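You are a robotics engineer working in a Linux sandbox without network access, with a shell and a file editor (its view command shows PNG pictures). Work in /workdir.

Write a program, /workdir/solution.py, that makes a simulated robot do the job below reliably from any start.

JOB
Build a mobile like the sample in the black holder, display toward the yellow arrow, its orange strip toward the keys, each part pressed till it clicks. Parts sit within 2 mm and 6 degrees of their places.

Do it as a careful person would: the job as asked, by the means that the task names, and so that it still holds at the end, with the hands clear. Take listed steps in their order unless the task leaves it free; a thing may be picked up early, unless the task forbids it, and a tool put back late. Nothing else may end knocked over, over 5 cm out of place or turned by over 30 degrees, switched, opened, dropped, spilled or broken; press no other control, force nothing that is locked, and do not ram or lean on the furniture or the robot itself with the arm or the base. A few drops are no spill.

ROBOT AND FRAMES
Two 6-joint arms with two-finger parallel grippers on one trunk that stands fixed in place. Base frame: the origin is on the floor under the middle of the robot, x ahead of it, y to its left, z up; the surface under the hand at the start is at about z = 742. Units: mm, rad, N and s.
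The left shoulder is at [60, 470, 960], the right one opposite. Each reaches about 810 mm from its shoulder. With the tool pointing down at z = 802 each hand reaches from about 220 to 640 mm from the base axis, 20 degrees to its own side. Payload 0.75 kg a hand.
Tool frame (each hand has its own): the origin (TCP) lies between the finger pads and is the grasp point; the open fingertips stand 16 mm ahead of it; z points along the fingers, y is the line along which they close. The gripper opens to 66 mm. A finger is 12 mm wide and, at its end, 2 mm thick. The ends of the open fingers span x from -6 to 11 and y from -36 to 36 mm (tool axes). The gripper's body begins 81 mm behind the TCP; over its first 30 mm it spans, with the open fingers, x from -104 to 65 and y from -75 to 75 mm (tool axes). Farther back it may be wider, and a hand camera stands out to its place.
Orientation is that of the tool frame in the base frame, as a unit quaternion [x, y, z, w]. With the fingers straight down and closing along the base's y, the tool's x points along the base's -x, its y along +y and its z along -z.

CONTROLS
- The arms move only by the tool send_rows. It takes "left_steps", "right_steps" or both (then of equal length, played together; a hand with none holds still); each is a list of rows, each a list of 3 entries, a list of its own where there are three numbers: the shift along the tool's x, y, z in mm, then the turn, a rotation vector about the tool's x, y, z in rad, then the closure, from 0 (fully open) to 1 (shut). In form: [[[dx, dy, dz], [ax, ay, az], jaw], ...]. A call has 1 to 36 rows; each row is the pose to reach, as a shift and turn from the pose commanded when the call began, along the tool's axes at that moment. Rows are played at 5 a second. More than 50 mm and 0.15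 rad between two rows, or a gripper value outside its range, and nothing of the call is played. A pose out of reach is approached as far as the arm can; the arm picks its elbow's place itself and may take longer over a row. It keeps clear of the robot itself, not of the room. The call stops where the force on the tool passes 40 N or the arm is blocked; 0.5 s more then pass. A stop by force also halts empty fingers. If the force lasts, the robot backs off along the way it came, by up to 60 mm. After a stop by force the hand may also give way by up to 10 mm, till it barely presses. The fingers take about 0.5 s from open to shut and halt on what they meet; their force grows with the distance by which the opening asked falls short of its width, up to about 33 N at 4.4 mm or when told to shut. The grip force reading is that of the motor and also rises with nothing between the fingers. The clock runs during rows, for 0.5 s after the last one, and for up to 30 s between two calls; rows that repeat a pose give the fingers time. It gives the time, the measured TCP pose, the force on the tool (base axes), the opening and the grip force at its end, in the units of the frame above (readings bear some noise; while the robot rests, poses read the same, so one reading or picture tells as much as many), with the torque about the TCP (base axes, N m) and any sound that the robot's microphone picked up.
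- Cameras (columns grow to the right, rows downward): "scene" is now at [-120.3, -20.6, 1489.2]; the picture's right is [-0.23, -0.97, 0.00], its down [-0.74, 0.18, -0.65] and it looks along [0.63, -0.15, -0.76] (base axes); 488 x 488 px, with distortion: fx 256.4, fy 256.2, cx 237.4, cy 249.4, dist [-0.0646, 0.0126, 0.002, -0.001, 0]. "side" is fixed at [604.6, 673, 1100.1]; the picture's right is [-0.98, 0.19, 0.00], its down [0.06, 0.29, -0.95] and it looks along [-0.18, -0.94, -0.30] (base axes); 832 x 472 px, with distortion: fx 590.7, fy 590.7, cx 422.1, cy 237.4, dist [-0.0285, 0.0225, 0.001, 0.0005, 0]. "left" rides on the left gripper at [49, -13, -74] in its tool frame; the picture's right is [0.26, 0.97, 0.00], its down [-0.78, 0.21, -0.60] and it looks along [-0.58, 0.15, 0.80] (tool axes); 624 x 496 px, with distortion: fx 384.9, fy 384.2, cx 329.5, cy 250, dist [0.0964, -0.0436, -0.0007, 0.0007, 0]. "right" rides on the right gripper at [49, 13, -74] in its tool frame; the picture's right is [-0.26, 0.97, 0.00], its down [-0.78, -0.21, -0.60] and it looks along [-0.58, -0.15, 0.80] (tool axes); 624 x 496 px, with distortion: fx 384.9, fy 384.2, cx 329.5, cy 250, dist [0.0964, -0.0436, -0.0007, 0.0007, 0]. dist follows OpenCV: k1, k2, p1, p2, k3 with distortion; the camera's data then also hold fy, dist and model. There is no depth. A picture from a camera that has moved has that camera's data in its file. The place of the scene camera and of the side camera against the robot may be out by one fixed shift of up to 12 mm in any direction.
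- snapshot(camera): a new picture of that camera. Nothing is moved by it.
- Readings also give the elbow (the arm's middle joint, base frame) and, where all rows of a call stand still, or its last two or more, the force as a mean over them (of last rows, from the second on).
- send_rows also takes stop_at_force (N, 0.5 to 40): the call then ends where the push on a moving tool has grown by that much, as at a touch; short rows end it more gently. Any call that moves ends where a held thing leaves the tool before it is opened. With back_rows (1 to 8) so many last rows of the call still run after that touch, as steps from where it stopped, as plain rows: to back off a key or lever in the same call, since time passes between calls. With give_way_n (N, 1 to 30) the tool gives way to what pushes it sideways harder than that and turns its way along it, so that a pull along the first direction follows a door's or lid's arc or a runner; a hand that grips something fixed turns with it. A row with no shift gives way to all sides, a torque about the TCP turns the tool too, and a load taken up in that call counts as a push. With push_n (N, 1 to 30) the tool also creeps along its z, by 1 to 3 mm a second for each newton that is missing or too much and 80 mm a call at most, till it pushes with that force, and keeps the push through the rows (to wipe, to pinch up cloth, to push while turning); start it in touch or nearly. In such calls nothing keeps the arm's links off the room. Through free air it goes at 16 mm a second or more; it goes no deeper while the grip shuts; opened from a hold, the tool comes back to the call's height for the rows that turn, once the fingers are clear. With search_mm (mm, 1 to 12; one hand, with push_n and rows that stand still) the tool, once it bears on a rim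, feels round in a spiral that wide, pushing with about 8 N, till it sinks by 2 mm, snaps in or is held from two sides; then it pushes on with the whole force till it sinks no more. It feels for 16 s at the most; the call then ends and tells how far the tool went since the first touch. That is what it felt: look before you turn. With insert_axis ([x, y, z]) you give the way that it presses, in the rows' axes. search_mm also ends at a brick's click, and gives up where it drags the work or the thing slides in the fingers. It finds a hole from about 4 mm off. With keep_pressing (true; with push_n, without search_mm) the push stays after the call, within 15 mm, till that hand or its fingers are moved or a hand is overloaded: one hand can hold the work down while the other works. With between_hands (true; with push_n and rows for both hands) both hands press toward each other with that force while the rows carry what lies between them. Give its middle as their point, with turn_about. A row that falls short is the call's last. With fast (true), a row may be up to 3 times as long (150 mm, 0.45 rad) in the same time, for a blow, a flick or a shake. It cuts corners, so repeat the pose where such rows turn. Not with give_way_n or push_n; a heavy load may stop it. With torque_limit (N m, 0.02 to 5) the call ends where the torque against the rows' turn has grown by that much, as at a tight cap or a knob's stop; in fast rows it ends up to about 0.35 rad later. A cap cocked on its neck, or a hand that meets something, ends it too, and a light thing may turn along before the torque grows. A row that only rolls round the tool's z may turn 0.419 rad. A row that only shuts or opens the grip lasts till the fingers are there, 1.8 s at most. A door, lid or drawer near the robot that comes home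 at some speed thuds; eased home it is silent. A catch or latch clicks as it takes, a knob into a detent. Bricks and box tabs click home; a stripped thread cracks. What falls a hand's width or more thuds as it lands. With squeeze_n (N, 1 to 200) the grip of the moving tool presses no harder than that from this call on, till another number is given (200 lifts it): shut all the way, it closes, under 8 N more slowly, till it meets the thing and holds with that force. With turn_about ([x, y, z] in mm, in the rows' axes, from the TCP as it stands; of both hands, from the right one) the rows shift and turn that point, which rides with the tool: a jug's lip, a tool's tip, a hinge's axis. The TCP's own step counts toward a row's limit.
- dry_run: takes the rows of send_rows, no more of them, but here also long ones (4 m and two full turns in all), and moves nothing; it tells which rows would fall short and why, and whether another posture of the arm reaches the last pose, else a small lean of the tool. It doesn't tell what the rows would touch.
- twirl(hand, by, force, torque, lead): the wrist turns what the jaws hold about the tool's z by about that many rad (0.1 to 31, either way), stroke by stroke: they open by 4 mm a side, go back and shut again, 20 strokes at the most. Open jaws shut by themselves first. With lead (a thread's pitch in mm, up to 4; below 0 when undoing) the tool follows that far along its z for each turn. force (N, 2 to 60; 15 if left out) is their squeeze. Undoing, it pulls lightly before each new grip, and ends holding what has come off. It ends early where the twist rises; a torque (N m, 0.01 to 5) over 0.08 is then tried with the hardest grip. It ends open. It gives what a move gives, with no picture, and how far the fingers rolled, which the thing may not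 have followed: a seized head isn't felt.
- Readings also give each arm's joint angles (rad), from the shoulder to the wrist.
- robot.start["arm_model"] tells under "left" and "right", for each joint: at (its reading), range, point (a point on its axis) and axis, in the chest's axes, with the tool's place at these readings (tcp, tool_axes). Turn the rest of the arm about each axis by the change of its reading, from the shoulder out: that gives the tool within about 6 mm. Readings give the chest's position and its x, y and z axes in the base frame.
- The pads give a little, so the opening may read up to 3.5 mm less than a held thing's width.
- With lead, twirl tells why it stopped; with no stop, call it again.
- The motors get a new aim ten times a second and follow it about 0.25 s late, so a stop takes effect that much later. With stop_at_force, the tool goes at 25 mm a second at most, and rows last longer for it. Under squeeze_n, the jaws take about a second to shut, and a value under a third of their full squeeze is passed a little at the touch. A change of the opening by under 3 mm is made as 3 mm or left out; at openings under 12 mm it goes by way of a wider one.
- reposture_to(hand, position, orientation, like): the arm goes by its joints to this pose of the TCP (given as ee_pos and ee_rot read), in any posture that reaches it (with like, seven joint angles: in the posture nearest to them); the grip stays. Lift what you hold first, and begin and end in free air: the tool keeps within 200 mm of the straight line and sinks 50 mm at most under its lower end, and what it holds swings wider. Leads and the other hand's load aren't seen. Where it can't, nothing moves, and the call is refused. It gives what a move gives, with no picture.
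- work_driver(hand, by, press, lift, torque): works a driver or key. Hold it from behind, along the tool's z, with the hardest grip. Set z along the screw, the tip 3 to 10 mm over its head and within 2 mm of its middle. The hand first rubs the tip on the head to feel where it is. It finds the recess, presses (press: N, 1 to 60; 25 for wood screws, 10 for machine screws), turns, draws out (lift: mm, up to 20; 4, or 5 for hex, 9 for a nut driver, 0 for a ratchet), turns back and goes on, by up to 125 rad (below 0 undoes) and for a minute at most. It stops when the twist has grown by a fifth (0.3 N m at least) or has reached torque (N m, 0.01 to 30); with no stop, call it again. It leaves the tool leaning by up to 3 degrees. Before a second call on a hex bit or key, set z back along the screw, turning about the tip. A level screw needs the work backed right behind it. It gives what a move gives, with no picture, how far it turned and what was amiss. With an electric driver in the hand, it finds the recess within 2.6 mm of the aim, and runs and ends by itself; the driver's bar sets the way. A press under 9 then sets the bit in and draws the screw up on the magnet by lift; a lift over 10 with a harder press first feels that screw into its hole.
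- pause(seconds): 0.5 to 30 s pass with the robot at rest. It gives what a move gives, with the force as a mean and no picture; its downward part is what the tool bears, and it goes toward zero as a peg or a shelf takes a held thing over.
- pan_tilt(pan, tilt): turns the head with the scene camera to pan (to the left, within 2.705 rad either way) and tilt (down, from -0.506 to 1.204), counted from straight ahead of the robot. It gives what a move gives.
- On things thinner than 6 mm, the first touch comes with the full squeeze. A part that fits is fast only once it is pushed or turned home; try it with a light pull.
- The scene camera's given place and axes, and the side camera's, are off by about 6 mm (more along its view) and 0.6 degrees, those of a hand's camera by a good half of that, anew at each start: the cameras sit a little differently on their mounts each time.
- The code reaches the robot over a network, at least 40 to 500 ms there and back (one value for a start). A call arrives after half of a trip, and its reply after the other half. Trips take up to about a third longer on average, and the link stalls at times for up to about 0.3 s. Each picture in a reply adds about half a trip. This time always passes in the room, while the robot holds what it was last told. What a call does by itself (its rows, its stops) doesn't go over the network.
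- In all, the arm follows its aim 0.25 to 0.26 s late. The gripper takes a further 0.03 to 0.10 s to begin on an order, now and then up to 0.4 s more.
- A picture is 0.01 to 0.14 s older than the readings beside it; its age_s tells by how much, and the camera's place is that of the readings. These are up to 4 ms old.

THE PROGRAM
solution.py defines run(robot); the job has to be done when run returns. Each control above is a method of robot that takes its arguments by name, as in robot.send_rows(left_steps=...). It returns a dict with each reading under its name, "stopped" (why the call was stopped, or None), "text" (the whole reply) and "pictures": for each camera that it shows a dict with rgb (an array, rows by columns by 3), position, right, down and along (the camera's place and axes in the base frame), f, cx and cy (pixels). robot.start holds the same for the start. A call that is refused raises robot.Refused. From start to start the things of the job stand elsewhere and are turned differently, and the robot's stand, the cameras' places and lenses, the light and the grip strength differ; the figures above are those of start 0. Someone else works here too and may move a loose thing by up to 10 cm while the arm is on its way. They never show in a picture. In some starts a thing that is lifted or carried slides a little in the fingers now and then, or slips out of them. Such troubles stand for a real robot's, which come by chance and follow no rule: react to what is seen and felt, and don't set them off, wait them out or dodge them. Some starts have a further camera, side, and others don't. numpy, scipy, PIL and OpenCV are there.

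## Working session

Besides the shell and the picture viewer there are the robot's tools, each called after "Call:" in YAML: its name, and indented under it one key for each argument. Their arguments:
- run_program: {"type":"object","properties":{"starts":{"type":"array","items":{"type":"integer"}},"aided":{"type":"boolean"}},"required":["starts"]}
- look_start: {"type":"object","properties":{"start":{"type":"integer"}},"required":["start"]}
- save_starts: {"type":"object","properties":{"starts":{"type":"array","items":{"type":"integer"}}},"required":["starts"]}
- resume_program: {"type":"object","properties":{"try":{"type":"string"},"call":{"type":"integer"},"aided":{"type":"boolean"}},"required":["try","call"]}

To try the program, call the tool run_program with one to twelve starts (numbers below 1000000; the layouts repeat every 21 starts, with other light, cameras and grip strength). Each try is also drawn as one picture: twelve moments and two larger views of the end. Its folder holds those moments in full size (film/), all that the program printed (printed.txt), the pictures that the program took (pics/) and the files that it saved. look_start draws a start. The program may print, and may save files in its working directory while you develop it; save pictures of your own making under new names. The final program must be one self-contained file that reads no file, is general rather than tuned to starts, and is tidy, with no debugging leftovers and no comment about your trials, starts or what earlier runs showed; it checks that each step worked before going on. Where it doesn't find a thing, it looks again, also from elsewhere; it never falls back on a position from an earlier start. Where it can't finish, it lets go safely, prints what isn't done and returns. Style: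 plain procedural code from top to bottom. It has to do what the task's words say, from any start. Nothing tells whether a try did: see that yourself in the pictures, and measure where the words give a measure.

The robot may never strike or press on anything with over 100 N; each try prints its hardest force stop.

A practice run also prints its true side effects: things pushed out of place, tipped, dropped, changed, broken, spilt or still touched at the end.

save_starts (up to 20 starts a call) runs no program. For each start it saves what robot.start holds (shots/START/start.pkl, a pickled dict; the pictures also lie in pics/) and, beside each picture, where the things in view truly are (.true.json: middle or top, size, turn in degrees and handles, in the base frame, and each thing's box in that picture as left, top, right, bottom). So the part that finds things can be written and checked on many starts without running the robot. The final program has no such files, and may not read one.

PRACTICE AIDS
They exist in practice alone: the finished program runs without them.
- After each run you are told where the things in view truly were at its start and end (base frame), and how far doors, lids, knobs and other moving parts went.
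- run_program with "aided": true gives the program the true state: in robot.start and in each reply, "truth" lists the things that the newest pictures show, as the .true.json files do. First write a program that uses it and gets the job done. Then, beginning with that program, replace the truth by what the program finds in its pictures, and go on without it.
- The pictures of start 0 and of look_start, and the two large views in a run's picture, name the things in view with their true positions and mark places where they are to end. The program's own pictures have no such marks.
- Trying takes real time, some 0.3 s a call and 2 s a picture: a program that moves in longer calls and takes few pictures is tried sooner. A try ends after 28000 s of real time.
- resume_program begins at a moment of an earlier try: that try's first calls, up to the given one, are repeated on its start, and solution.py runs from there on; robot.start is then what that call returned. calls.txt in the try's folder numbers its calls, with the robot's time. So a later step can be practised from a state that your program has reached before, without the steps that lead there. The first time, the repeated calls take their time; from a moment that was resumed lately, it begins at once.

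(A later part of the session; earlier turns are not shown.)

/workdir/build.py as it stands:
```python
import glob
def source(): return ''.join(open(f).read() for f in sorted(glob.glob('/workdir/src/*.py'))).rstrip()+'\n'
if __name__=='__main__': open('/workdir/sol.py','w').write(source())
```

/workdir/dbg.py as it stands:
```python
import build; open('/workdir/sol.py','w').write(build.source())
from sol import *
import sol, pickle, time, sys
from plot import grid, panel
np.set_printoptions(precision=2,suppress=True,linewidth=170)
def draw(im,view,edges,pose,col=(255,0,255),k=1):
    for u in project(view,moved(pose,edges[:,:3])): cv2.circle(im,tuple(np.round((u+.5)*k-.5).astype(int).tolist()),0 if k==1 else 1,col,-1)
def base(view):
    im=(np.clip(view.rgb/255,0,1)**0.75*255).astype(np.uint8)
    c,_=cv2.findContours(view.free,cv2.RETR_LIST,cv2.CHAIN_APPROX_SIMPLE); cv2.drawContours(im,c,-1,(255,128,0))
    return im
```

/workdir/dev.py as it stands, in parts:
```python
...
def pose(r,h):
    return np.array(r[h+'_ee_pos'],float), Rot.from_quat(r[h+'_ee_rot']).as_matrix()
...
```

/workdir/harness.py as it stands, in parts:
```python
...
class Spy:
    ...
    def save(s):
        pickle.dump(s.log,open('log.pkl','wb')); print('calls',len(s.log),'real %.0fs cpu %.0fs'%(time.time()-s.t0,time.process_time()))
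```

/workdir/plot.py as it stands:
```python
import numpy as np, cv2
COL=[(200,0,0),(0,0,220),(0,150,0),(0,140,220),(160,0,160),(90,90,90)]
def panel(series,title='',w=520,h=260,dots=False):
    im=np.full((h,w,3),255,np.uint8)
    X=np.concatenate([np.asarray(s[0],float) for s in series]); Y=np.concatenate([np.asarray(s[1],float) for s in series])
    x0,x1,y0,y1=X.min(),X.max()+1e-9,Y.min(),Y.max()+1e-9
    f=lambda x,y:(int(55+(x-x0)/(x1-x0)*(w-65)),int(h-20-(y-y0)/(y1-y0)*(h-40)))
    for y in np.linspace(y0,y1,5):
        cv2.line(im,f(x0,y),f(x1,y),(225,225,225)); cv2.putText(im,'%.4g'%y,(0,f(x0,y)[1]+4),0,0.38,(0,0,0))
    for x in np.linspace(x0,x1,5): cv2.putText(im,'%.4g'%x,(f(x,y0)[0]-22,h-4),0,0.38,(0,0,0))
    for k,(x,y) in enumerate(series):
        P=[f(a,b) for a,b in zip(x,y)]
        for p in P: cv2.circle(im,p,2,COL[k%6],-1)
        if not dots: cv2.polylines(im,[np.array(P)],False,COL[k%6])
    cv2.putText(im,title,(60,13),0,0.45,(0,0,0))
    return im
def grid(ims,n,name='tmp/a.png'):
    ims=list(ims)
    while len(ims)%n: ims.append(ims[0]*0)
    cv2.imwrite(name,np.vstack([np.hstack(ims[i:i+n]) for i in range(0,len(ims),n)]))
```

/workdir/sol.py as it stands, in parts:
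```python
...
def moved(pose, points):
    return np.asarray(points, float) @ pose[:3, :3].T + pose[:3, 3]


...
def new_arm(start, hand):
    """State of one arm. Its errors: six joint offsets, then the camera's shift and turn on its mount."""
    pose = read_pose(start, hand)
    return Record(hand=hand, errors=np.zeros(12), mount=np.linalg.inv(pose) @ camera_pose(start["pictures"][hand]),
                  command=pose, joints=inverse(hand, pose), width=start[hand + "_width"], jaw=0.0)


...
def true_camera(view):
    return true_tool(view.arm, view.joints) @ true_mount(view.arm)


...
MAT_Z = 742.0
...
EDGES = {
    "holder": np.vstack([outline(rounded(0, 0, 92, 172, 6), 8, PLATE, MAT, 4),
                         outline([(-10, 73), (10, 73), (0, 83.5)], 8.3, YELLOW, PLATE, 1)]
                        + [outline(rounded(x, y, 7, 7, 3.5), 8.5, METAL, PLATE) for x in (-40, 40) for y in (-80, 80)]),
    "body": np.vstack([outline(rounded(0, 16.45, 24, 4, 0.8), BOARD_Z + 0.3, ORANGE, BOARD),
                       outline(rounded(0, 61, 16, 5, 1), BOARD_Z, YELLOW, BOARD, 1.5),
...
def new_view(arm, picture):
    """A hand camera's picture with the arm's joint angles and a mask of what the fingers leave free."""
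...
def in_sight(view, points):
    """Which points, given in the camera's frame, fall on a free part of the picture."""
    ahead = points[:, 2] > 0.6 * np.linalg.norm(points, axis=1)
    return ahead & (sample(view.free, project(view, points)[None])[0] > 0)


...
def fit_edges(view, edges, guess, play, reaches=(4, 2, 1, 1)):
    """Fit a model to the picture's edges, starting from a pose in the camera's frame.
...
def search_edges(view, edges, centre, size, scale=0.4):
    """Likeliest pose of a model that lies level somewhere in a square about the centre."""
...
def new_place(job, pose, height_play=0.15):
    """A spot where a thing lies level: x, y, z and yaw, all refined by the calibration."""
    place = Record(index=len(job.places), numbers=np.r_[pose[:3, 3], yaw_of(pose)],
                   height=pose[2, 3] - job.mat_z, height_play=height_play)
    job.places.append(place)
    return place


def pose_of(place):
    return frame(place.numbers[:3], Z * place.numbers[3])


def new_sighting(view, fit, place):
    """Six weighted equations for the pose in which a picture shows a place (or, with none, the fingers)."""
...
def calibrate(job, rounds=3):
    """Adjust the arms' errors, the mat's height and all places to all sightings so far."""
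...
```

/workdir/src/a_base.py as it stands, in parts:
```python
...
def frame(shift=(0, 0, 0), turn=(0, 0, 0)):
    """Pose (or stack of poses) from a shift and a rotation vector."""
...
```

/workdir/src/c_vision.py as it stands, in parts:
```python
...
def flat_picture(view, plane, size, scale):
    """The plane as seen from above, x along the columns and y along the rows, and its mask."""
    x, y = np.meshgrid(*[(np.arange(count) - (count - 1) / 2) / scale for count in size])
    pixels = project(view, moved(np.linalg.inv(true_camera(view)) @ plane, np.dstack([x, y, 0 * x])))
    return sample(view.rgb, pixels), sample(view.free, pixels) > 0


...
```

Call:
run_program:
  starts: [0,1,3,5,8,13,15,16,18,20]
  aided: true

```text
start 0: the program ran to its end; ended at 127 s after 65 calls; force stops 0; side effects: none; picture: runs/010_start0/film.png
truly, at the start (base frame, mm): keypad phone body middle [438.0, 146.0, 749.0], turned -51.0 degrees; small display middle [618.0, 91.0, 755.0], turned -74.0 degrees; call keycap middle [353.0, 1.0, 745.0], turned 52.0 degrees; end keycap middle [517.0, -417.0, 745.0], turned 163.0 degrees; one keycap middle [426.0, -372.0, 745.0], turned -48.0 degrees; two keycap middle [627.0, -231.0, 745.0], turned -168.0 degrees; three keycap middle [344.0, -256.0, 745.0], turned 147.0 degrees; four keycap middle [569.0, -333.0, 745.0], turned 0.0 degrees; five keycap middle [332.0, -296.0, 745.0], turned -147.0 degrees; six keycap middle [602.0, -158.0, 745.0], turned 93.0 degrees; seven keycap middle [482.0, -167.0, 745.0], turned -166.0 degrees; eight keycap middle [314.0, 50.0, 745.0], turned -2.0 degrees; nine keycap middle [420.0, -198.0, 745.0], turned 152.0 degrees; star keycap middle [570.0, -156.0, 745.0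], turned 108.0 degrees; zero keycap middle [539.0, 98.0, 745.0], turned 138.0 degrees; hash keycap middle [297.0, -202.0, 745.0], turned -150.0 degrees
truly, at the end (base frame, mm): keypad phone body middle [438.0, 146.0, 749.0], turned -51.0 degrees; small display middle [618.0, 91.0, 755.0], turned -74.0 degrees; call keycap middle [353.0, 1.0, 745.0], turned 52.0 degrees; end keycap middle [517.0, -417.0, 745.0], turned 163.0 degrees; one keycap middle [426.0, -372.0, 745.0], turned -48.0 degrees; two keycap middle [627.0, -231.0, 745.0], turned -168.0 degrees; three keycap middle [344.0, -256.0, 745.0], turned 147.0 degrees; four keycap middle [569.0, -333.0, 745.0], turned 0.0 degrees; five keycap middle [332.0, -296.0, 745.0], turned -147.0 degrees; six keycap middle [602.0, -158.0, 745.0], turned 93.0 degrees; seven keycap middle [482.0, -167.0, 745.0], turned -166.0 degrees; eight keycap middle [314.0, 50.0, 745.0], turned -2.0 degrees; nine keycap middle [420.0, -198.0, 745.0], turned 152.0 degrees; star keycap middle [570.0, -156.0, 745.0], turned 108.0 degrees; zero keycap middle [539.0, 98.0, 745.0], turned 138.0 degrees; hash keycap middle [297.0, -202.0, 745.0], turned -150.0 degrees
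calls 94 real 89s cpu 3s

start 1: the program ran to its end; ended at 133 s after 65 calls; force stops 0; side effects: none; picture: runs/010_start1/film.png
truly, at the start (base frame, mm): keypad phone body middle [259.0, 42.0, 749.0], turned -46.0 degrees; small display middle [378.0, 123.0, 755.0], turned -49.0 degrees; call keycap middle [524.0, 82.0, 745.0], turned 21.0 degrees; end keycap middle [508.0, -164.0, 745.0], turned -119.0 degrees; one keycap middle [463.0, -103.0, 745.0], turned 51.0 degrees; two keycap middle [424.0, 176.0, 745.0], turned -74.0 degrees; three keycap middle [314.0, -71.0, 745.0], turned -105.0 degrees; four keycap middle [475.0, -198.0, 745.0], turned -163.0 degrees; five keycap middle [514.0, -239.0, 745.0], turned 59.0 degrees; six keycap middle [525.0, -15.0, 745.0], turned -125.0 degrees; seven keycap middle [510.0, -87.0, 745.0], turned -30.0 degrees; eight keycap middle [404.0, -102.0, 745.0], turned -97.0 degrees; nine keycap middle [357.0, 216.0, 745.0], turned -105.0 degrees; star keycap middle [364.0, -38.0, 745.0], turned 171.0 degrees; zero keycap middle [585.0, 46.0, 745.0], turned -102.0 degrees; hash keycap middle [469.0, 194.0, 745.0], turned 122.0 degrees
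truly, at the end (base frame, mm): keypad phone body middle [259.0, 42.0, 749.0], turned -46.0 degrees; small display middle [378.0, 123.0, 755.0], turned -49.0 degrees; call keycap middle [524.0, 82.0, 745.0], turned 21.0 degrees; end keycap middle [508.0, -164.0, 745.0], turned -119.0 degrees; one keycap middle [463.0, -103.0, 745.0], turned 51.0 degrees; two keycap middle [424.0, 176.0, 745.0], turned -74.0 degrees; three keycap middle [314.0, -71.0, 745.0], turned -105.0 degrees; four keycap middle [475.0, -198.0, 745.0], turned -163.0 degrees; five keycap middle [514.0, -239.0, 745.0], turned 59.0 degrees; six keycap middle [525.0, -15.0, 745.0], turned -125.0 degrees; seven keycap middle [510.0, -87.0, 745.0], turned -30.0 degrees; eight keycap middle [404.0, -102.0, 745.0], turned -97.0 degrees; nine keycap middle [357.0, 216.0, 745.0], turned -105.0 degrees; star keycap middle [364.0, -38.0, 745.0], turned 171.0 degrees; zero keycap middle [585.0, 46.0, 745.0], turned -102.0 degrees; hash keycap middle [469.0, 194.0, 745.0], turned 122.0 degrees
calls 94 real 111s cpu 3s

start 3: the program ran to its end; ended at 116 s after 65 calls; force stops 0; side effects: none; picture: runs/010_start3/film.png
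truly, at the start (base frame, mm): keypad phone body middle [273.0, 49.0, 749.0], turned -29.0 degrees; small display middle [429.0, 181.0, 755.0], turned -79.0 degrees; call keycap middle [415.0, -85.0, 745.0], turned -59.0 degrees; end keycap middle [325.0, -49.0, 745.0], turned -16.0 degrees; one keycap middle [539.0, 38.0, 745.0], turned 74.0 degrees; two keycap middle [296.0, -67.0, 745.0], turned -39.0 degrees; three keycap middle [559.0, -143.0, 745.0], turned 60.0 degrees; four keycap middle [540.0, -330.0, 745.0], turned 51.0 degrees; five keycap middle [607.0, -256.0, 745.0], turned -57.0 degrees; six keycap middle [588.0, 15.0, 745.0], turned -107.0 degrees; seven keycap middle [679.0, -134.0, 745.0], turned -9.0 degrees; eight keycap middle [389.0, -104.0, 745.0], turned -77.0 degrees; nine keycap middle [465.0, -225.0, 745.0], turned 127.0 degrees; star keycap middle [535.0, -240.0, 745.0], turned 44.0 degrees; zero keycap middle [515.0, -67.0, 745.0], turned -102.0 degrees; hash keycap middle [520.0, -151.0, 745.0], turned -29.0 degrees
truly, at the end (base frame, mm): keypad phone body middle [273.0, 49.0, 749.0], turned -29.0 degrees; small display middle [429.0, 181.0, 755.0], turned -79.0 degrees; call keycap middle [415.0, -85.0, 745.0], turned -59.0 degrees; end keycap middle [325.0, -49.0, 745.0], turned -16.0 degrees; one keycap middle [539.0, 38.0, 745.0], turned 74.0 degrees; two keycap middle [296.0, -67.0, 745.0], turned -39.0 degrees; three keycap middle [559.0, -143.0, 745.0], turned 60.0 degrees; four keycap middle [540.0, -330.0, 745.0], turned 51.0 degrees; five keycap middle [607.0, -256.0, 745.0], turned -57.0 degrees; six keycap middle [588.0, 15.0, 745.0], turned -107.0 degrees; seven keycap middle [679.0, -134.0, 745.0], turned -9.0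 degrees; eight keycap middle [389.0, -104.0, 745.0], turned -77.0 degrees; nine keycap middle [465.0, -225.0, 745.0], turned 127.0 degrees; star keycap middle [535.0, -240.0, 745.0], turned 44.0 degrees; zero keycap middle [515.0, -67.0, 745.0], turned -102.0 degrees; hash keycap middle [520.0, -151.0, 745.0], turned -29.0 degrees
calls 94 real 97s cpu 3s

start 5: the program ran to its end; ended at 108 s after 65 calls; force stops 0; side effects: none; picture: runs/010_start5/film.png
truly, at the start (base frame, mm): keypad phone body middle [421.0, 103.0, 749.0], turned -80.0 degrees; small display middle [634.0, 70.0, 755.0], turned -87.0 degrees; call keycap middle [441.0, -361.0, 745.0], turned 55.0 degrees; end keycap middle [594.0, -162.0, 745.0], turned -140.0 degrees; one keycap middle [548.0, -413.0, 745.0], turned -82.0 degrees; two keycap middle [343.0, -188.0, 745.0], turned -95.0 degrees; three keycap middle [542.0, -99.0, 745.0], turned -21.0 degrees; four keycap middle [386.0, -119.0, 745.0], turned -105.0 degrees; five keycap middle [528.0, -251.0, 745.0], turned -38.0 degrees; six keycap middle [593.0, -226.0, 745.0], turned -142.0 degrees; seven keycap middle [324.0, -152.0, 745.0], turned 34.0 degrees; eight keycap middle [612.0, -91.0, 745.0], turned 150.0 degrees; nine keycap middle [348.0, 12.0, 745.0], turned -21.0 degrees; star keycap middle [464.0, -237.0, 745.0], turned 100.0 degrees; zero keycap middle [553.0, 70.0, 745.0], turned -143.0 degrees; hash keycap middle [458.0, -113.0, 745.0], turned 125.0 degrees
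truly, at the end (base frame, mm): keypad phone body middle [421.0, 103.0, 749.0], turned -80.0 degrees; small display middle [634.0, 70.0, 755.0], turned -87.0 degrees; call keycap middle [441.0, -361.0, 745.0], turned 55.0 degrees; end keycap middle [594.0, -162.0, 745.0], turned -140.0 degrees; one keycap middle [548.0, -413.0, 745.0], turned -82.0 degrees; two keycap middle [343.0, -188.0, 745.0], turned -95.0 degrees; three keycap middle [542.0, -99.0, 745.0], turned -21.0 degrees; four keycap middle [386.0, -119.0, 745.0], turned -105.0 degrees; five keycap middle [528.0, -251.0, 745.0], turned -38.0 degrees; six keycap middle [593.0, -226.0, 745.0], turned -142.0 degrees; seven keycap middle [324.0, -152.0, 745.0], turned 34.0 degrees; eight keycap middle [612.0, -91.0, 745.0], turned 150.0 degrees; nine keycap middle [348.0, 12.0, 745.0], turned -21.0 degrees; star keycap middle [464.0, -237.0, 745.0], turned 100.0 degrees; zero keycap middle [553.0, 70.0, 745.0], turned -143.0 degrees; hash keycap middle [458.0, -113.0, 745.0], turned 125.0 degrees
calls 93 real 90s cpu 3s

start 8: the program ran to its end; ended at 113 s after 64 calls; force stops 0; side effects: none; picture: runs/010_start8/film.png
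truly, at the start (base frame, mm): keypad phone body middle [379.0, 112.0, 749.0], turned -108.0 degrees; small display middle [531.0, 151.0, 755.0], turned -128.0 degrees; call keycap middle [594.0, -77.0, 745.0], turned 148.0 degrees; end keycap middle [324.0, -239.0, 745.0], turned -169.0 degrees; one keycap middle [432.0, -117.0, 745.0], turned 13.0 degrees; two keycap middle [442.0, -385.0, 745.0], turned -173.0 degrees; three keycap middle [314.0, -270.0, 745.0], turned -100.0 degrees; four keycap middle [351.0, -86.0, 745.0], turned 65.0 degrees; five keycap middle [363.0, -182.0, 745.0], turned -169.0 degrees; six keycap middle [396.0, -321.0, 745.0], turned 69.0 degrees; seven keycap middle [494.0, -167.0, 745.0], turned -143.0 degrees; eight keycap middle [479.0, -206.0, 745.0], turned 76.0 degrees; nine keycap middle [475.0, -416.0, 745.0], turned -117.0 degrees; star keycap middle [335.0, -37.0, 745.0], turned 63.0 degrees; zero keycap middle [346.0, -397.0, 745.0], turned 107.0 degrees; hash keycap middle [297.0, -162.0, 745.0], turned 124.0 degrees
truly, at the end (base frame, mm): keypad phone body middle [379.0, 112.0, 749.0], turned -108.0 degrees; small display middle [531.0, 151.0, 755.0], turned -128.0 degrees; call keycap middle [594.0, -77.0, 745.0], turned 148.0 degrees; end keycap middle [324.0, -239.0, 745.0], turned -169.0 degrees; one keycap middle [432.0, -117.0, 745.0], turned 13.0 degrees; two keycap middle [442.0, -385.0, 745.0], turned -173.0 degrees; three keycap middle [314.0, -270.0, 745.0], turned -100.0 degrees; four keycap middle [351.0, -86.0, 745.0], turned 65.0 degrees; five keycap middle [363.0, -182.0, 745.0], turned -169.0 degrees; six keycap middle [396.0, -321.0, 745.0], turned 69.0 degrees; seven keycap middle [494.0, -167.0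, 745.0], turned -143.0 degrees; eight keycap middle [479.0, -206.0, 745.0], turned 76.0 degrees; nine keycap middle [475.0, -416.0, 745.0], turned -117.0 degrees; star keycap middle [335.0, -37.0, 745.0], turned 63.0 degrees; zero keycap middle [346.0, -397.0, 745.0], turned 107.0 degrees; hash keycap middle [297.0, -162.0, 745.0], turned 124.0 degrees
calls 93 real 100s cpu 3s

start 13: the program ran to its end; ended at 122 s after 67 calls; force stops 0; side effects: none; picture: runs/010_start13/film.png
truly, at the start (base frame, mm): keypad phone body middle [311.0, -111.0, 749.0], turned -1.0 degrees; small display middle [554.0, 55.0, 755.0], turned -111.0 degrees; call keycap middle [344.0, -317.0, 745.0], turned -60.0 degrees; end keycap middle [595.0, -161.0, 745.0], turned -53.0 degrees; one keycap middle [385.0, -451.0, 745.0], turned -25.0 degrees; two keycap middle [553.0, -107.0, 745.0], turned -174.0 degrees; three keycap middle [548.0, -279.0, 745.0], turned -74.0 degrees; four keycap middle [547.0, -144.0, 745.0], turned -30.0 degrees; five keycap middle [300.0, -7.0, 745.0], turned -100.0 degrees; six keycap middle [349.0, -403.0, 745.0], turned -56.0 degrees; seven keycap middle [390.0, -227.0, 745.0], turned -151.0 degrees; eight keycap middle [496.0, 25.0, 745.0], turned -1.0 degrees; nine keycap middle [396.0, 66.0, 745.0], turned -116.0 degrees; star keycap middle [474.0, -234.0, 745.0], turned 127.0 degrees; zero keycap middle [415.0, -173.0, 745.0], turned -147.0 degrees; hash keycap middle [265.0, -17.0, 745.0], turned -179.0 degrees
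truly, at the end (base frame, mm): keypad phone body middle [311.0, -111.0, 749.0], turned -1.0 degrees; small display middle [554.0, 55.0, 755.0], turned -111.0 degrees; call keycap middle [344.0, -317.0, 745.0], turned -60.0 degrees; end keycap middle [595.0, -161.0, 745.0], turned -53.0 degrees; one keycap middle [385.0, -451.0, 745.0], turned -25.0 degrees; two keycap middle [553.0, -107.0, 745.0], turned -174.0 degrees; three keycap middle [548.0, -279.0, 745.0], turned -74.0 degrees; four keycap middle [547.0, -144.0, 745.0], turned -30.0 degrees; five keycap middle [300.0, -7.0, 745.0], turned -100.0 degrees; six keycap middle [349.0, -403.0, 745.0], turned -56.0 degrees; seven keycap middle [390.0, -227.0, 745.0], turned -151.0 degrees; eight keycap middle [496.0, 25.0, 745.0], turned -1.0 degrees; nine keycap middle [396.0, 66.0, 745.0], turned -116.0 degrees; star keycap middle [474.0, -234.0, 745.0], turned 127.0 degrees; zero keycap middle [415.0, -173.0, 745.0], turned -147.0 degrees; hash keycap middle [265.0, -17.0, 745.0], turned -179.0 degrees
calls 96 real 89s cpu 3s

start 15: the program ran to its end; ended at 108 s after 66 calls; force stops 0; side effects: none; picture: runs/010_start15/film.png
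truly, at the start (base frame, mm): keypad phone body middle [313.0, 36.0, 749.0], turned -42.0 degrees; small display middle [353.0, 153.0, 755.0], turned -34.0 degrees; call keycap middle [608.0, -177.0, 745.0], turned -8.0 degrees; end keycap middle [479.0, 149.0, 745.0], turned 149.0 degrees; one keycap middle [530.0, -82.0, 745.0], turned 92.0 degrees; two keycap middle [315.0, -45.0, 745.0], turned -149.0 degrees; three keycap middle [543.0, -121.0, 745.0], turned -45.0 degrees; four keycap middle [564.0, 27.0, 745.0], turned 95.0 degrees; five keycap middle [406.0, -139.0, 745.0], turned -81.0 degrees; six keycap middle [610.0, -123.0, 745.0], turned -87.0 degrees; seven keycap middle [657.0, -185.0, 745.0], turned 160.0 degrees; nine keycap middle [439.0, 186.0, 745.0], turned 94.0 degrees; star keycap middle [576.0, -235.0, 745.0], turned 92.0 degrees; zero keycap middle [260.0, 101.0, 745.0], turned 122.0 degrees; hash keycap middle [580.0, 71.0, 745.0], turned -23.0 degrees; red front cover middle [246.0, 204.0, 745.0], turned -59.0 degrees
truly, at the end (base frame, mm): keypad phone body middle [313.0, 36.0, 749.0], turned -42.0 degrees; small display middle [353.0, 153.0, 755.0], turned -34.0 degrees; call keycap middle [608.0, -177.0, 745.0], turned -8.0 degrees; end keycap middle [479.0, 149.0, 745.0], turned 149.0 degrees; one keycap middle [530.0, -82.0, 745.0], turned 92.0 degrees; two keycap middle [315.0, -45.0, 745.0], turned -149.0 degrees; three keycap middle [543.0, -121.0, 745.0], turned -45.0 degrees; four keycap middle [564.0, 27.0, 745.0], turned 95.0 degrees; five keycap middle [406.0, -139.0, 745.0], turned -81.0 degrees; six keycap middle [610.0, -123.0, 745.0], turned -87.0 degrees; seven keycap middle [657.0, -185.0, 745.0], turned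 160.0 degrees; eight keycap middle [215.0, 78.0, 745.0], turned 133.0 degrees; nine keycap middle [439.0, 186.0, 745.0], turned 94.0 degrees; star keycap middle [576.0, -235.0, 745.0], turned 92.0 degrees; zero keycap middle [260.0, 101.0, 745.0], turned 122.0 degrees; hash keycap middle [580.0, 71.0, 745.0], turned -23.0 degrees
calls 95 real 101s cpu 3s

start 16: the program ran to its end; ended at 134 s after 64 calls; force stops 0; side effects: none; picture: runs/010_start16/film.png
truly, at the start (base frame, mm): keypad phone body middle [313.0, -37.0, 749.0], turned -141.0 degrees; small display middle [419.0, 263.0, 755.0], turned -42.0 degrees; call keycap middle [542.0, -105.0, 745.0], turned 81.0 degrees; one keycap middle [547.0, -211.0, 745.0], turned 171.0 degrees; two keycap middle [429.0, -1.0, 745.0], turned 144.0 degrees; three keycap middle [522.0, -75.0, 745.0], turned 139.0 degrees; four keycap middle [392.0, -93.0, 745.0], turned -102.0 degrees; five keycap middle [463.0, -24.0, 745.0], turned -34.0 degrees; six keycap middle [559.0, -138.0, 745.0], turned -94.0 degrees; seven keycap middle [456.0, 24.0, 745.0], turned -44.0 degrees; eight keycap middle [358.0, 159.0, 745.0], turned -67.0 degrees; nine keycap middle [466.0, -130.0, 745.0], turned 148.0 degrees; star keycap middle [596.0, -3.0, 745.0], turned 60.0 degrees; zero keycap middle [510.0, 46.0, 745.0], turned -26.0 degrees; hash keycap middle [304.0, 128.0, 745.0], turned 93.0 degrees; red front cover middle [266.0, 253.0, 745.0], turned -66.0 degrees
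truly, at the end (base frame, mm): keypad phone body middle [313.0, -37.0, 749.0], turned -141.0 degrees; small display middle [419.0, 263.0, 755.0], turned -42.0 degrees; call keycap middle [542.0, -105.0, 745.0], turned 81.0 degrees; one keycap middle [547.0, -211.0, 745.0], turned 171.0 degrees; two keycap middle [429.0, -1.0, 745.0], turned 144.0 degrees; three keycap middle [522.0, -75.0, 745.0], turned 139.0 degrees; four keycap middle [392.0, -93.0, 745.0], turned -102.0 degrees; five keycap middle [463.0, -24.0, 745.0], turned -34.0 degrees; six keycap middle [559.0, -138.0, 745.0], turned -94.0 degrees; seven keycap middle [456.0, 24.0, 745.0], turned -44.0 degrees; eight keycap middle [358.0, 159.0, 745.0], turned -67.0 degrees; nine keycap middle [466.0, -130.0, 745.0], turned 148.0 degrees; star keycap middle [596.0, -3.0, 745.0], turned 60.0 degrees; zero keycap middle [510.0, 46.0, 745.0], turned -26.0 degrees; hash keycap middle [304.0, 128.0, 745.0], turned 93.0 degrees; red front cover middle [266.0, 253.0, 745.0], turned -66.0 degrees
calls 93 real 105s cpu 3s

start 18: the program ran to its end; ended at 103 s after 65 calls; force stops 0; side effects: none; picture: runs/010_start18/film.png
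truly, at the start (base frame, mm): keypad phone body middle [305.0, 28.0, 749.0], turned -45.0 degrees; small display middle [387.0, 182.0, 755.0], turned -78.0 degrees; call keycap middle [428.0, -185.0, 745.0], turned 58.0 degrees; end keycap middle [524.0, -316.0, 745.0], turned -87.0 degrees; one keycap middle [541.0, -283.0, 745.0], turned 173.0 degrees; two keycap middle [469.0, 109.0, 745.0], turned -153.0 degrees; three keycap middle [480.0, -156.0, 745.0], turned -178.0 degrees; four keycap middle [566.0, -53.0, 745.0], turned 177.0 degrees; five keycap middle [520.0, -127.0, 745.0], turned 1.0 degrees; six keycap middle [611.0, -74.0, 745.0], turned 67.0 degrees; seven keycap middle [542.0, -152.0, 745.0], turned -52.0 degrees; eight keycap middle [619.0, -212.0, 745.0], turned 167.0 degrees; nine keycap middle [643.0, -154.0, 745.0], turned 127.0 degrees; star keycap middle [615.0, -385.0, 745.0], turned -71.0 degrees; zero keycap middle [506.0, -68.0, 745.0], turned -114.0 degrees; hash keycap middle [710.0, -198.0, 745.0], turned -106.0 degrees
truly, at the end (base frame, mm): keypad phone body middle [305.0, 28.0, 749.0], turned -45.0 degrees; small display middle [387.0, 182.0, 755.0], turned -78.0 degrees; call keycap middle [428.0, -185.0, 745.0], turned 58.0 degrees; end keycap middle [524.0, -316.0, 745.0], turned -87.0 degrees; one keycap middle [541.0, -283.0, 745.0], turned 173.0 degrees; two keycap middle [469.0, 109.0, 745.0], turned -153.0 degrees; three keycap middle [480.0, -156.0, 745.0], turned -178.0 degrees; four keycap middle [566.0, -53.0, 745.0], turned 177.0 degrees; five keycap middle [520.0, -127.0, 745.0], turned 1.0 degrees; six keycap middle [611.0, -74.0, 745.0], turned 67.0 degrees; seven keycap middle [542.0, -152.0, 745.0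], turned -52.0 degrees; eight keycap middle [619.0, -212.0, 745.0], turned 167.0 degrees; nine keycap middle [643.0, -154.0, 745.0], turned 127.0 degrees; star keycap middle [615.0, -385.0, 745.0], turned -71.0 degrees; zero keycap middle [506.0, -68.0, 745.0], turned -114.0 degrees; hash keycap middle [710.0, -198.0, 745.0], turned -106.0 degrees
calls 94 real 90s cpu 3s

start 20: the program ran to its end; ended at 105 s after 64 calls; force stops 0; side effects: none; picture: runs/010_start20/film.png
truly, at the start (base frame, mm): keypad phone body middle [433.0, 77.0, 749.0], turned -118.0 degrees; small display middle [559.0, 146.0, 755.0], turned -76.0 degrees; call keycap middle [325.0, -138.0, 745.0], turned 36.0 degrees; end keycap middle [319.0, 64.0, 745.0], turned 168.0 degrees; one keycap middle [540.0, -117.0, 745.0], turned -48.0 degrees; two keycap middle [485.0, -366.0, 745.0], turned -43.0 degrees; three keycap middle [522.0, -386.0, 745.0], turned -65.0 degrees; four keycap middle [398.0, -347.0, 745.0], turned 120.0 degrees; five keycap middle [354.0, -273.0, 745.0], turned 97.0 degrees; six keycap middle [326.0, 9.0, 745.0], turned 103.0 degrees; seven keycap middle [339.0, -80.0, 745.0], turned 164.0 degrees; eight keycap middle [383.0, -214.0, 745.0], turned -143.0 degrees; nine keycap middle [328.0, -311.0, 745.0], turned 58.0 degrees; star keycap middle [384.0, -103.0, 745.0], turned 131.0 degrees; zero keycap middle [569.0, -229.0, 745.0], turned 21.0 degrees; hash keycap middle [478.0, -256.0, 745.0], turned 165.0 degrees
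truly, at the end (base frame, mm): keypad phone body middle [433.0, 77.0, 749.0], turned -118.0 degrees; small display middle [559.0, 146.0, 755.0], turned -76.0 degrees; call keycap middle [325.0, -138.0, 745.0], turned 36.0 degrees; end keycap middle [319.0, 64.0, 745.0], turned 168.0 degrees; one keycap middle [540.0, -117.0, 745.0], turned -48.0 degrees; two keycap middle [485.0, -366.0, 745.0], turned -43.0 degrees; three keycap middle [522.0, -386.0, 745.0], turned -65.0 degrees; four keycap middle [398.0, -347.0, 745.0], turned 120.0 degrees; five keycap middle [354.0, -273.0, 745.0], turned 97.0 degrees; six keycap middle [326.0, 9.0, 745.0], turned 103.0 degrees; seven keycap middle [339.0, -80.0, 745.0], turned 164.0 degrees; eight keycap middle [383.0, -214.0, 745.0], turned -143.0 degrees; nine keycap middle [328.0, -311.0, 745.0], turned 58.0 degrees; star keycap middle [384.0, -103.0, 745.0], turned 131.0 degrees; zero keycap middle [569.0, -229.0, 745.0], turned 21.0 degrees; hash keycap middle [478.0, -256.0, 745.0], turned 165.0 degrees
calls 93 real 99s cpu 4s
```

```bash
cd /workdir
cat >> dbg.py <<'E'
def load(run):
    L=pickle.load(open(f'/workdir/runs/{run}/log.pkl','rb')); st=L[0][2]
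    job=Record(arms={h:new_arm(st,h) for h in ('left','right')},places=[],sightings=[],mat_z=MAT_Z)
    P=[]; last=st; T={}
    for n,k,r,tag in L:
        if not isinstance(r,dict): continue
        for t in r.get('truth',[]): T[t['name']]=t
        if 'left_width' in r: last=r
        if n=='snapshot' and k['camera'] in job.arms: P.append((k['camera'],r['pictures'][k['camera']],last,tag,r.get('truth')))
    return L,job,P,T
def mk(job,p):
    arm=job.arms[p[0]]; arm.width=p[2][p[0]+'_width']; return new_view(arm,p[1])
NAMES={'body':'keypad phone body','display':'small display','cover':'red front cover'}
KEYS=dict(zip('call end one two three four five six seven eight nine star zero hash'.split(),'call end 1 2 3 4 5 6 7 8 9 * 0 #'.split()))
RUNS=['010_start%d'%s for s in (0,1,3,5,8,13,15,16,18,20)]
E
cat > t6.py <<'E'
from dbg import *
REST={'holder':0,'body':0,'display':11,'cover':0}
out={}
for run in RUNS[int(sys.argv[1])::2]:
    L,job,P,T=load(run); place={}; rec=[]
    t0=time.time()
    for i,p in enumerate(P):
        v=mk(job,p); n=sum(s.arm is v.arm for s in job.sightings)
        for k in EDGES:
            C=true_camera(v); d=C[:3,:3]@[0,-.2,1]; c=C[:3,3]+d*(742-C[2,3])/d[2]
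            fs=[]
            if k in place:
                G=np.linalg.inv(C)@pose_of(place[k])
                if in_sight(v,moved(G,EDGES[k][:,:3])).mean()<0.6: continue
                if n>3: fs=[fit_edges(v,EDGES[k],G,[5,5,5,.03,.03,.03],(6,3,1.5,1))]
                c=place[k].numbers[:3]
            if not fs or not fs[0] or fs[0].share<0.8:
                fs=[fit_edges(v,EDGES[k],np.linalg.inv(C)@search_edges(v,EDGES[k],c*[1,1,0]+[0,0,742+REST[k]+dz],260 if k in place else 500),[10,10,20,.1,.1,.1],(8,4,2,1,1)) for dz in ((-20,0,20) if n<2 else (0,))]
            fs=[f for f in fs if f and f.share>0.75 and f.seen>(0.5 if k in place else 0.8)]
            if not fs: continue
            f=max(fs,key=lambda f:f.seen)
            if k not in place:
                W=C@f.pose; W[2,3]=job.mat_z+REST[k]; place[k]=new_place(job,W)
            job.sightings.append(new_sighting(v,f,place[k])); rec.append((i,k,f)); calibrate(job,4)
    print(run,len(rec),'%.0fs'%(time.time()-t0),'mat %.2f'%job.mat_z,' '.join('%s %d share %.2f misfit %.1f/%.1f'%(k,len(m),np.median([x[0] for x in m]),np.median([x[1] for x in m]),max(x[1] for x in m)) for k in place for m in [[(r[2].share,s.misfit) for r,s in zip(rec,job.sightings) if r[1]==k]]))
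    for k in place:
        if NAMES.get(k) in T: t=T[NAMES[k]]; print('    ',k,place[k].numbers[:2]-t['centre'][:2],'%.2f'%(np.degrees(place[k].numbers[3])-t['yaw']),end='')
    print()
    pickle.dump((job,place,rec),open(f'runs/{run}/fit.pkl','wb'))
E
(python t6.py 0 > tmp/o0 2>&1 & python t6.py 1 > tmp/o1 2>&1; wait); cat tmp/o0 tmp/o1
```

```text
010_start0 48 12s mat 739.75 body 14 share 0.99 misfit 1.8/2.8 display 11 share 0.78 misfit 24.8/750.2 cover 16 share 0.97 misfit 2.9/4.7 holder 7 share 0.85 misfit 4.2/7.0
     body [1.62 0.95] -0.31     display [-153.56   75.16] 22.73
010_start3 33 19s mat 740.86 display 10 share 0.96 misfit 3.3/17.4 holder 9 share 0.82 misfit 3.6/11.1 body 12 share 0.97 misfit 1.4/2.1 cover 2 share 0.91 misfit 2.3/3.3
     display [-1.24  1.59] -0.22     body [-0.2   0.69] 0.42
010_start8 22 45s mat 741.69 display 6 share 0.97 misfit 2.7/22.1 holder 3 share 0.83 misfit 6.7/11.1 body 9 share 0.97 misfit 0.9/1.7 cover 4 share 0.95 misfit 2.8/3.2
     display [0.45 3.18] 0.08     body [0.29 2.18] 0.72
010_start15 33 24s mat 741.56 display 11 share 0.97 misfit 1.8/318.5 cover 6 share 0.95 misfit 1.5/3.1 body 12 share 0.97 misfit 1.3/2.0 holder 4 share 0.79 misfit 6.9/10.2
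     display [3.67 0.58] 0.18     cover [ 4.59 -0.  ] -0.26     body [5.12 0.33] -0.02
010_start18 33 19s mat 743.37 body 11 share 0.98 misfit 1.3/2.4 display 16 share 0.98 misfit 2.5/3.9 cover 3 share 0.94 misfit 2.8/2.8 holder 3 share 0.80 misfit 4.7/5.8
     body [ 5.87 -0.47] -0.06     display [ 6.38 -0.88] 0.21
010_start1 37 14s mat 743.46 display 15 share 0.97 misfit 2.3/15.2 cover 6 share 0.97 misfit 2.2/3.4 holder 10 share 0.82 misfit 5.9/9.0 body 6 share 0.98 misfit 1.3/1.8
     display [2.7 0.7] -0.14     body [3.58 1.48] 0.28
010_start5 23 12s mat 742.59 body 11 share 0.96 misfit 1.4/2.3 display 4 share 0.97 misfit 1.3/1.4 cover 5 share 0.94 misfit 2.2/2.9 holder 3 share 0.78 misfit 6.7/9.0
     body [-0.04 -0.61] 0.32     display [ 0.24 -2.  ] -0.18
010_start13 33 38s mat 743.24 cover 14 share 0.95 misfit 2.1/3.4 display 11 share 0.95 misfit 1.5/2.9 body 8 share 0.96 misfit 1.3/1.9
     display [ 7.29 -0.68] 0.34     body [ 6.52 -0.3 ] 0.18
010_start16 24 41s mat 742.98 display 7 share 0.93 misfit 1.5/2.5 body 13 share 0.95 misfit 1.4/2.4 cover 4 share 0.89 misfit 3.2/4.5
     display [0.49 0.09] 0.12     body [-0.15  0.17] 0.31     cover [0.64 0.57] -0.36
010_start20 35 13s mat 741.92 body 16 share 0.98 misfit 1.4/2.0 cover 7 share 0.97 misfit 2.3/3.6 holder 9 share 0.81 misfit 4.1/8.2 display 3 share 0.96 misfit 2.8/23.2
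     body [-0.27  3.32] 0.93     display [-1.33  4.59] 0.23
```

```bash
cd /workdir && cat > t7.py <<'E'
from dbg import *
acc={k:[] for k in EDGES}; img={k:[] for k in EDGES}
for run in RUNS:
    L,job0,P,T=load(run); job,place,rec=pickle.load(open(f'runs/{run}/fit.pkl','rb'))
    for (i,k,f),s in zip(rec,job.sightings):
        if s.misfit>12: continue
        v=mk(job,P[i]); W=true_camera(v)@f.pose
        if np.linalg.norm(f.pose[:3,3])>360: continue
        z={'holder':8,'body':7.4,'display':4,'cover':5}[k]; size={'holder':(440,760),'body':(280,760),'display':(300,760),'cover':(280,760)}[k]
        a,m=flat_picture(v,W@frame(Z*z),size,4); a[~m]=np.nan; img[k].append(a.astype(np.float16))
out=[]
import warnings; warnings.simplefilter('ignore')
for k in EDGES:
    a=np.nan_to_num(np.nanmedian(np.array(img[k][:40],np.float32),0)); np.save(f'tmp/avg_{k}.npy',a)
    a=(np.clip(a/255,0,1)**.7*255).astype(np.uint8)
    for p in EDGES[k]: cv2.circle(a,(int(round(p[0]*4+a.shape[1]/2-.5)),int(round(p[1]*4+a.shape[0]/2-.5))),0,(255,0,255))
    out.append(a[::-1,:,::-1]); print(k,len(img[k]))
cv2.imwrite('tmp/a.png',np.hstack(out))
E
python t7.py
```

```text
holder 41
body 83
display 51
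cover 33
```

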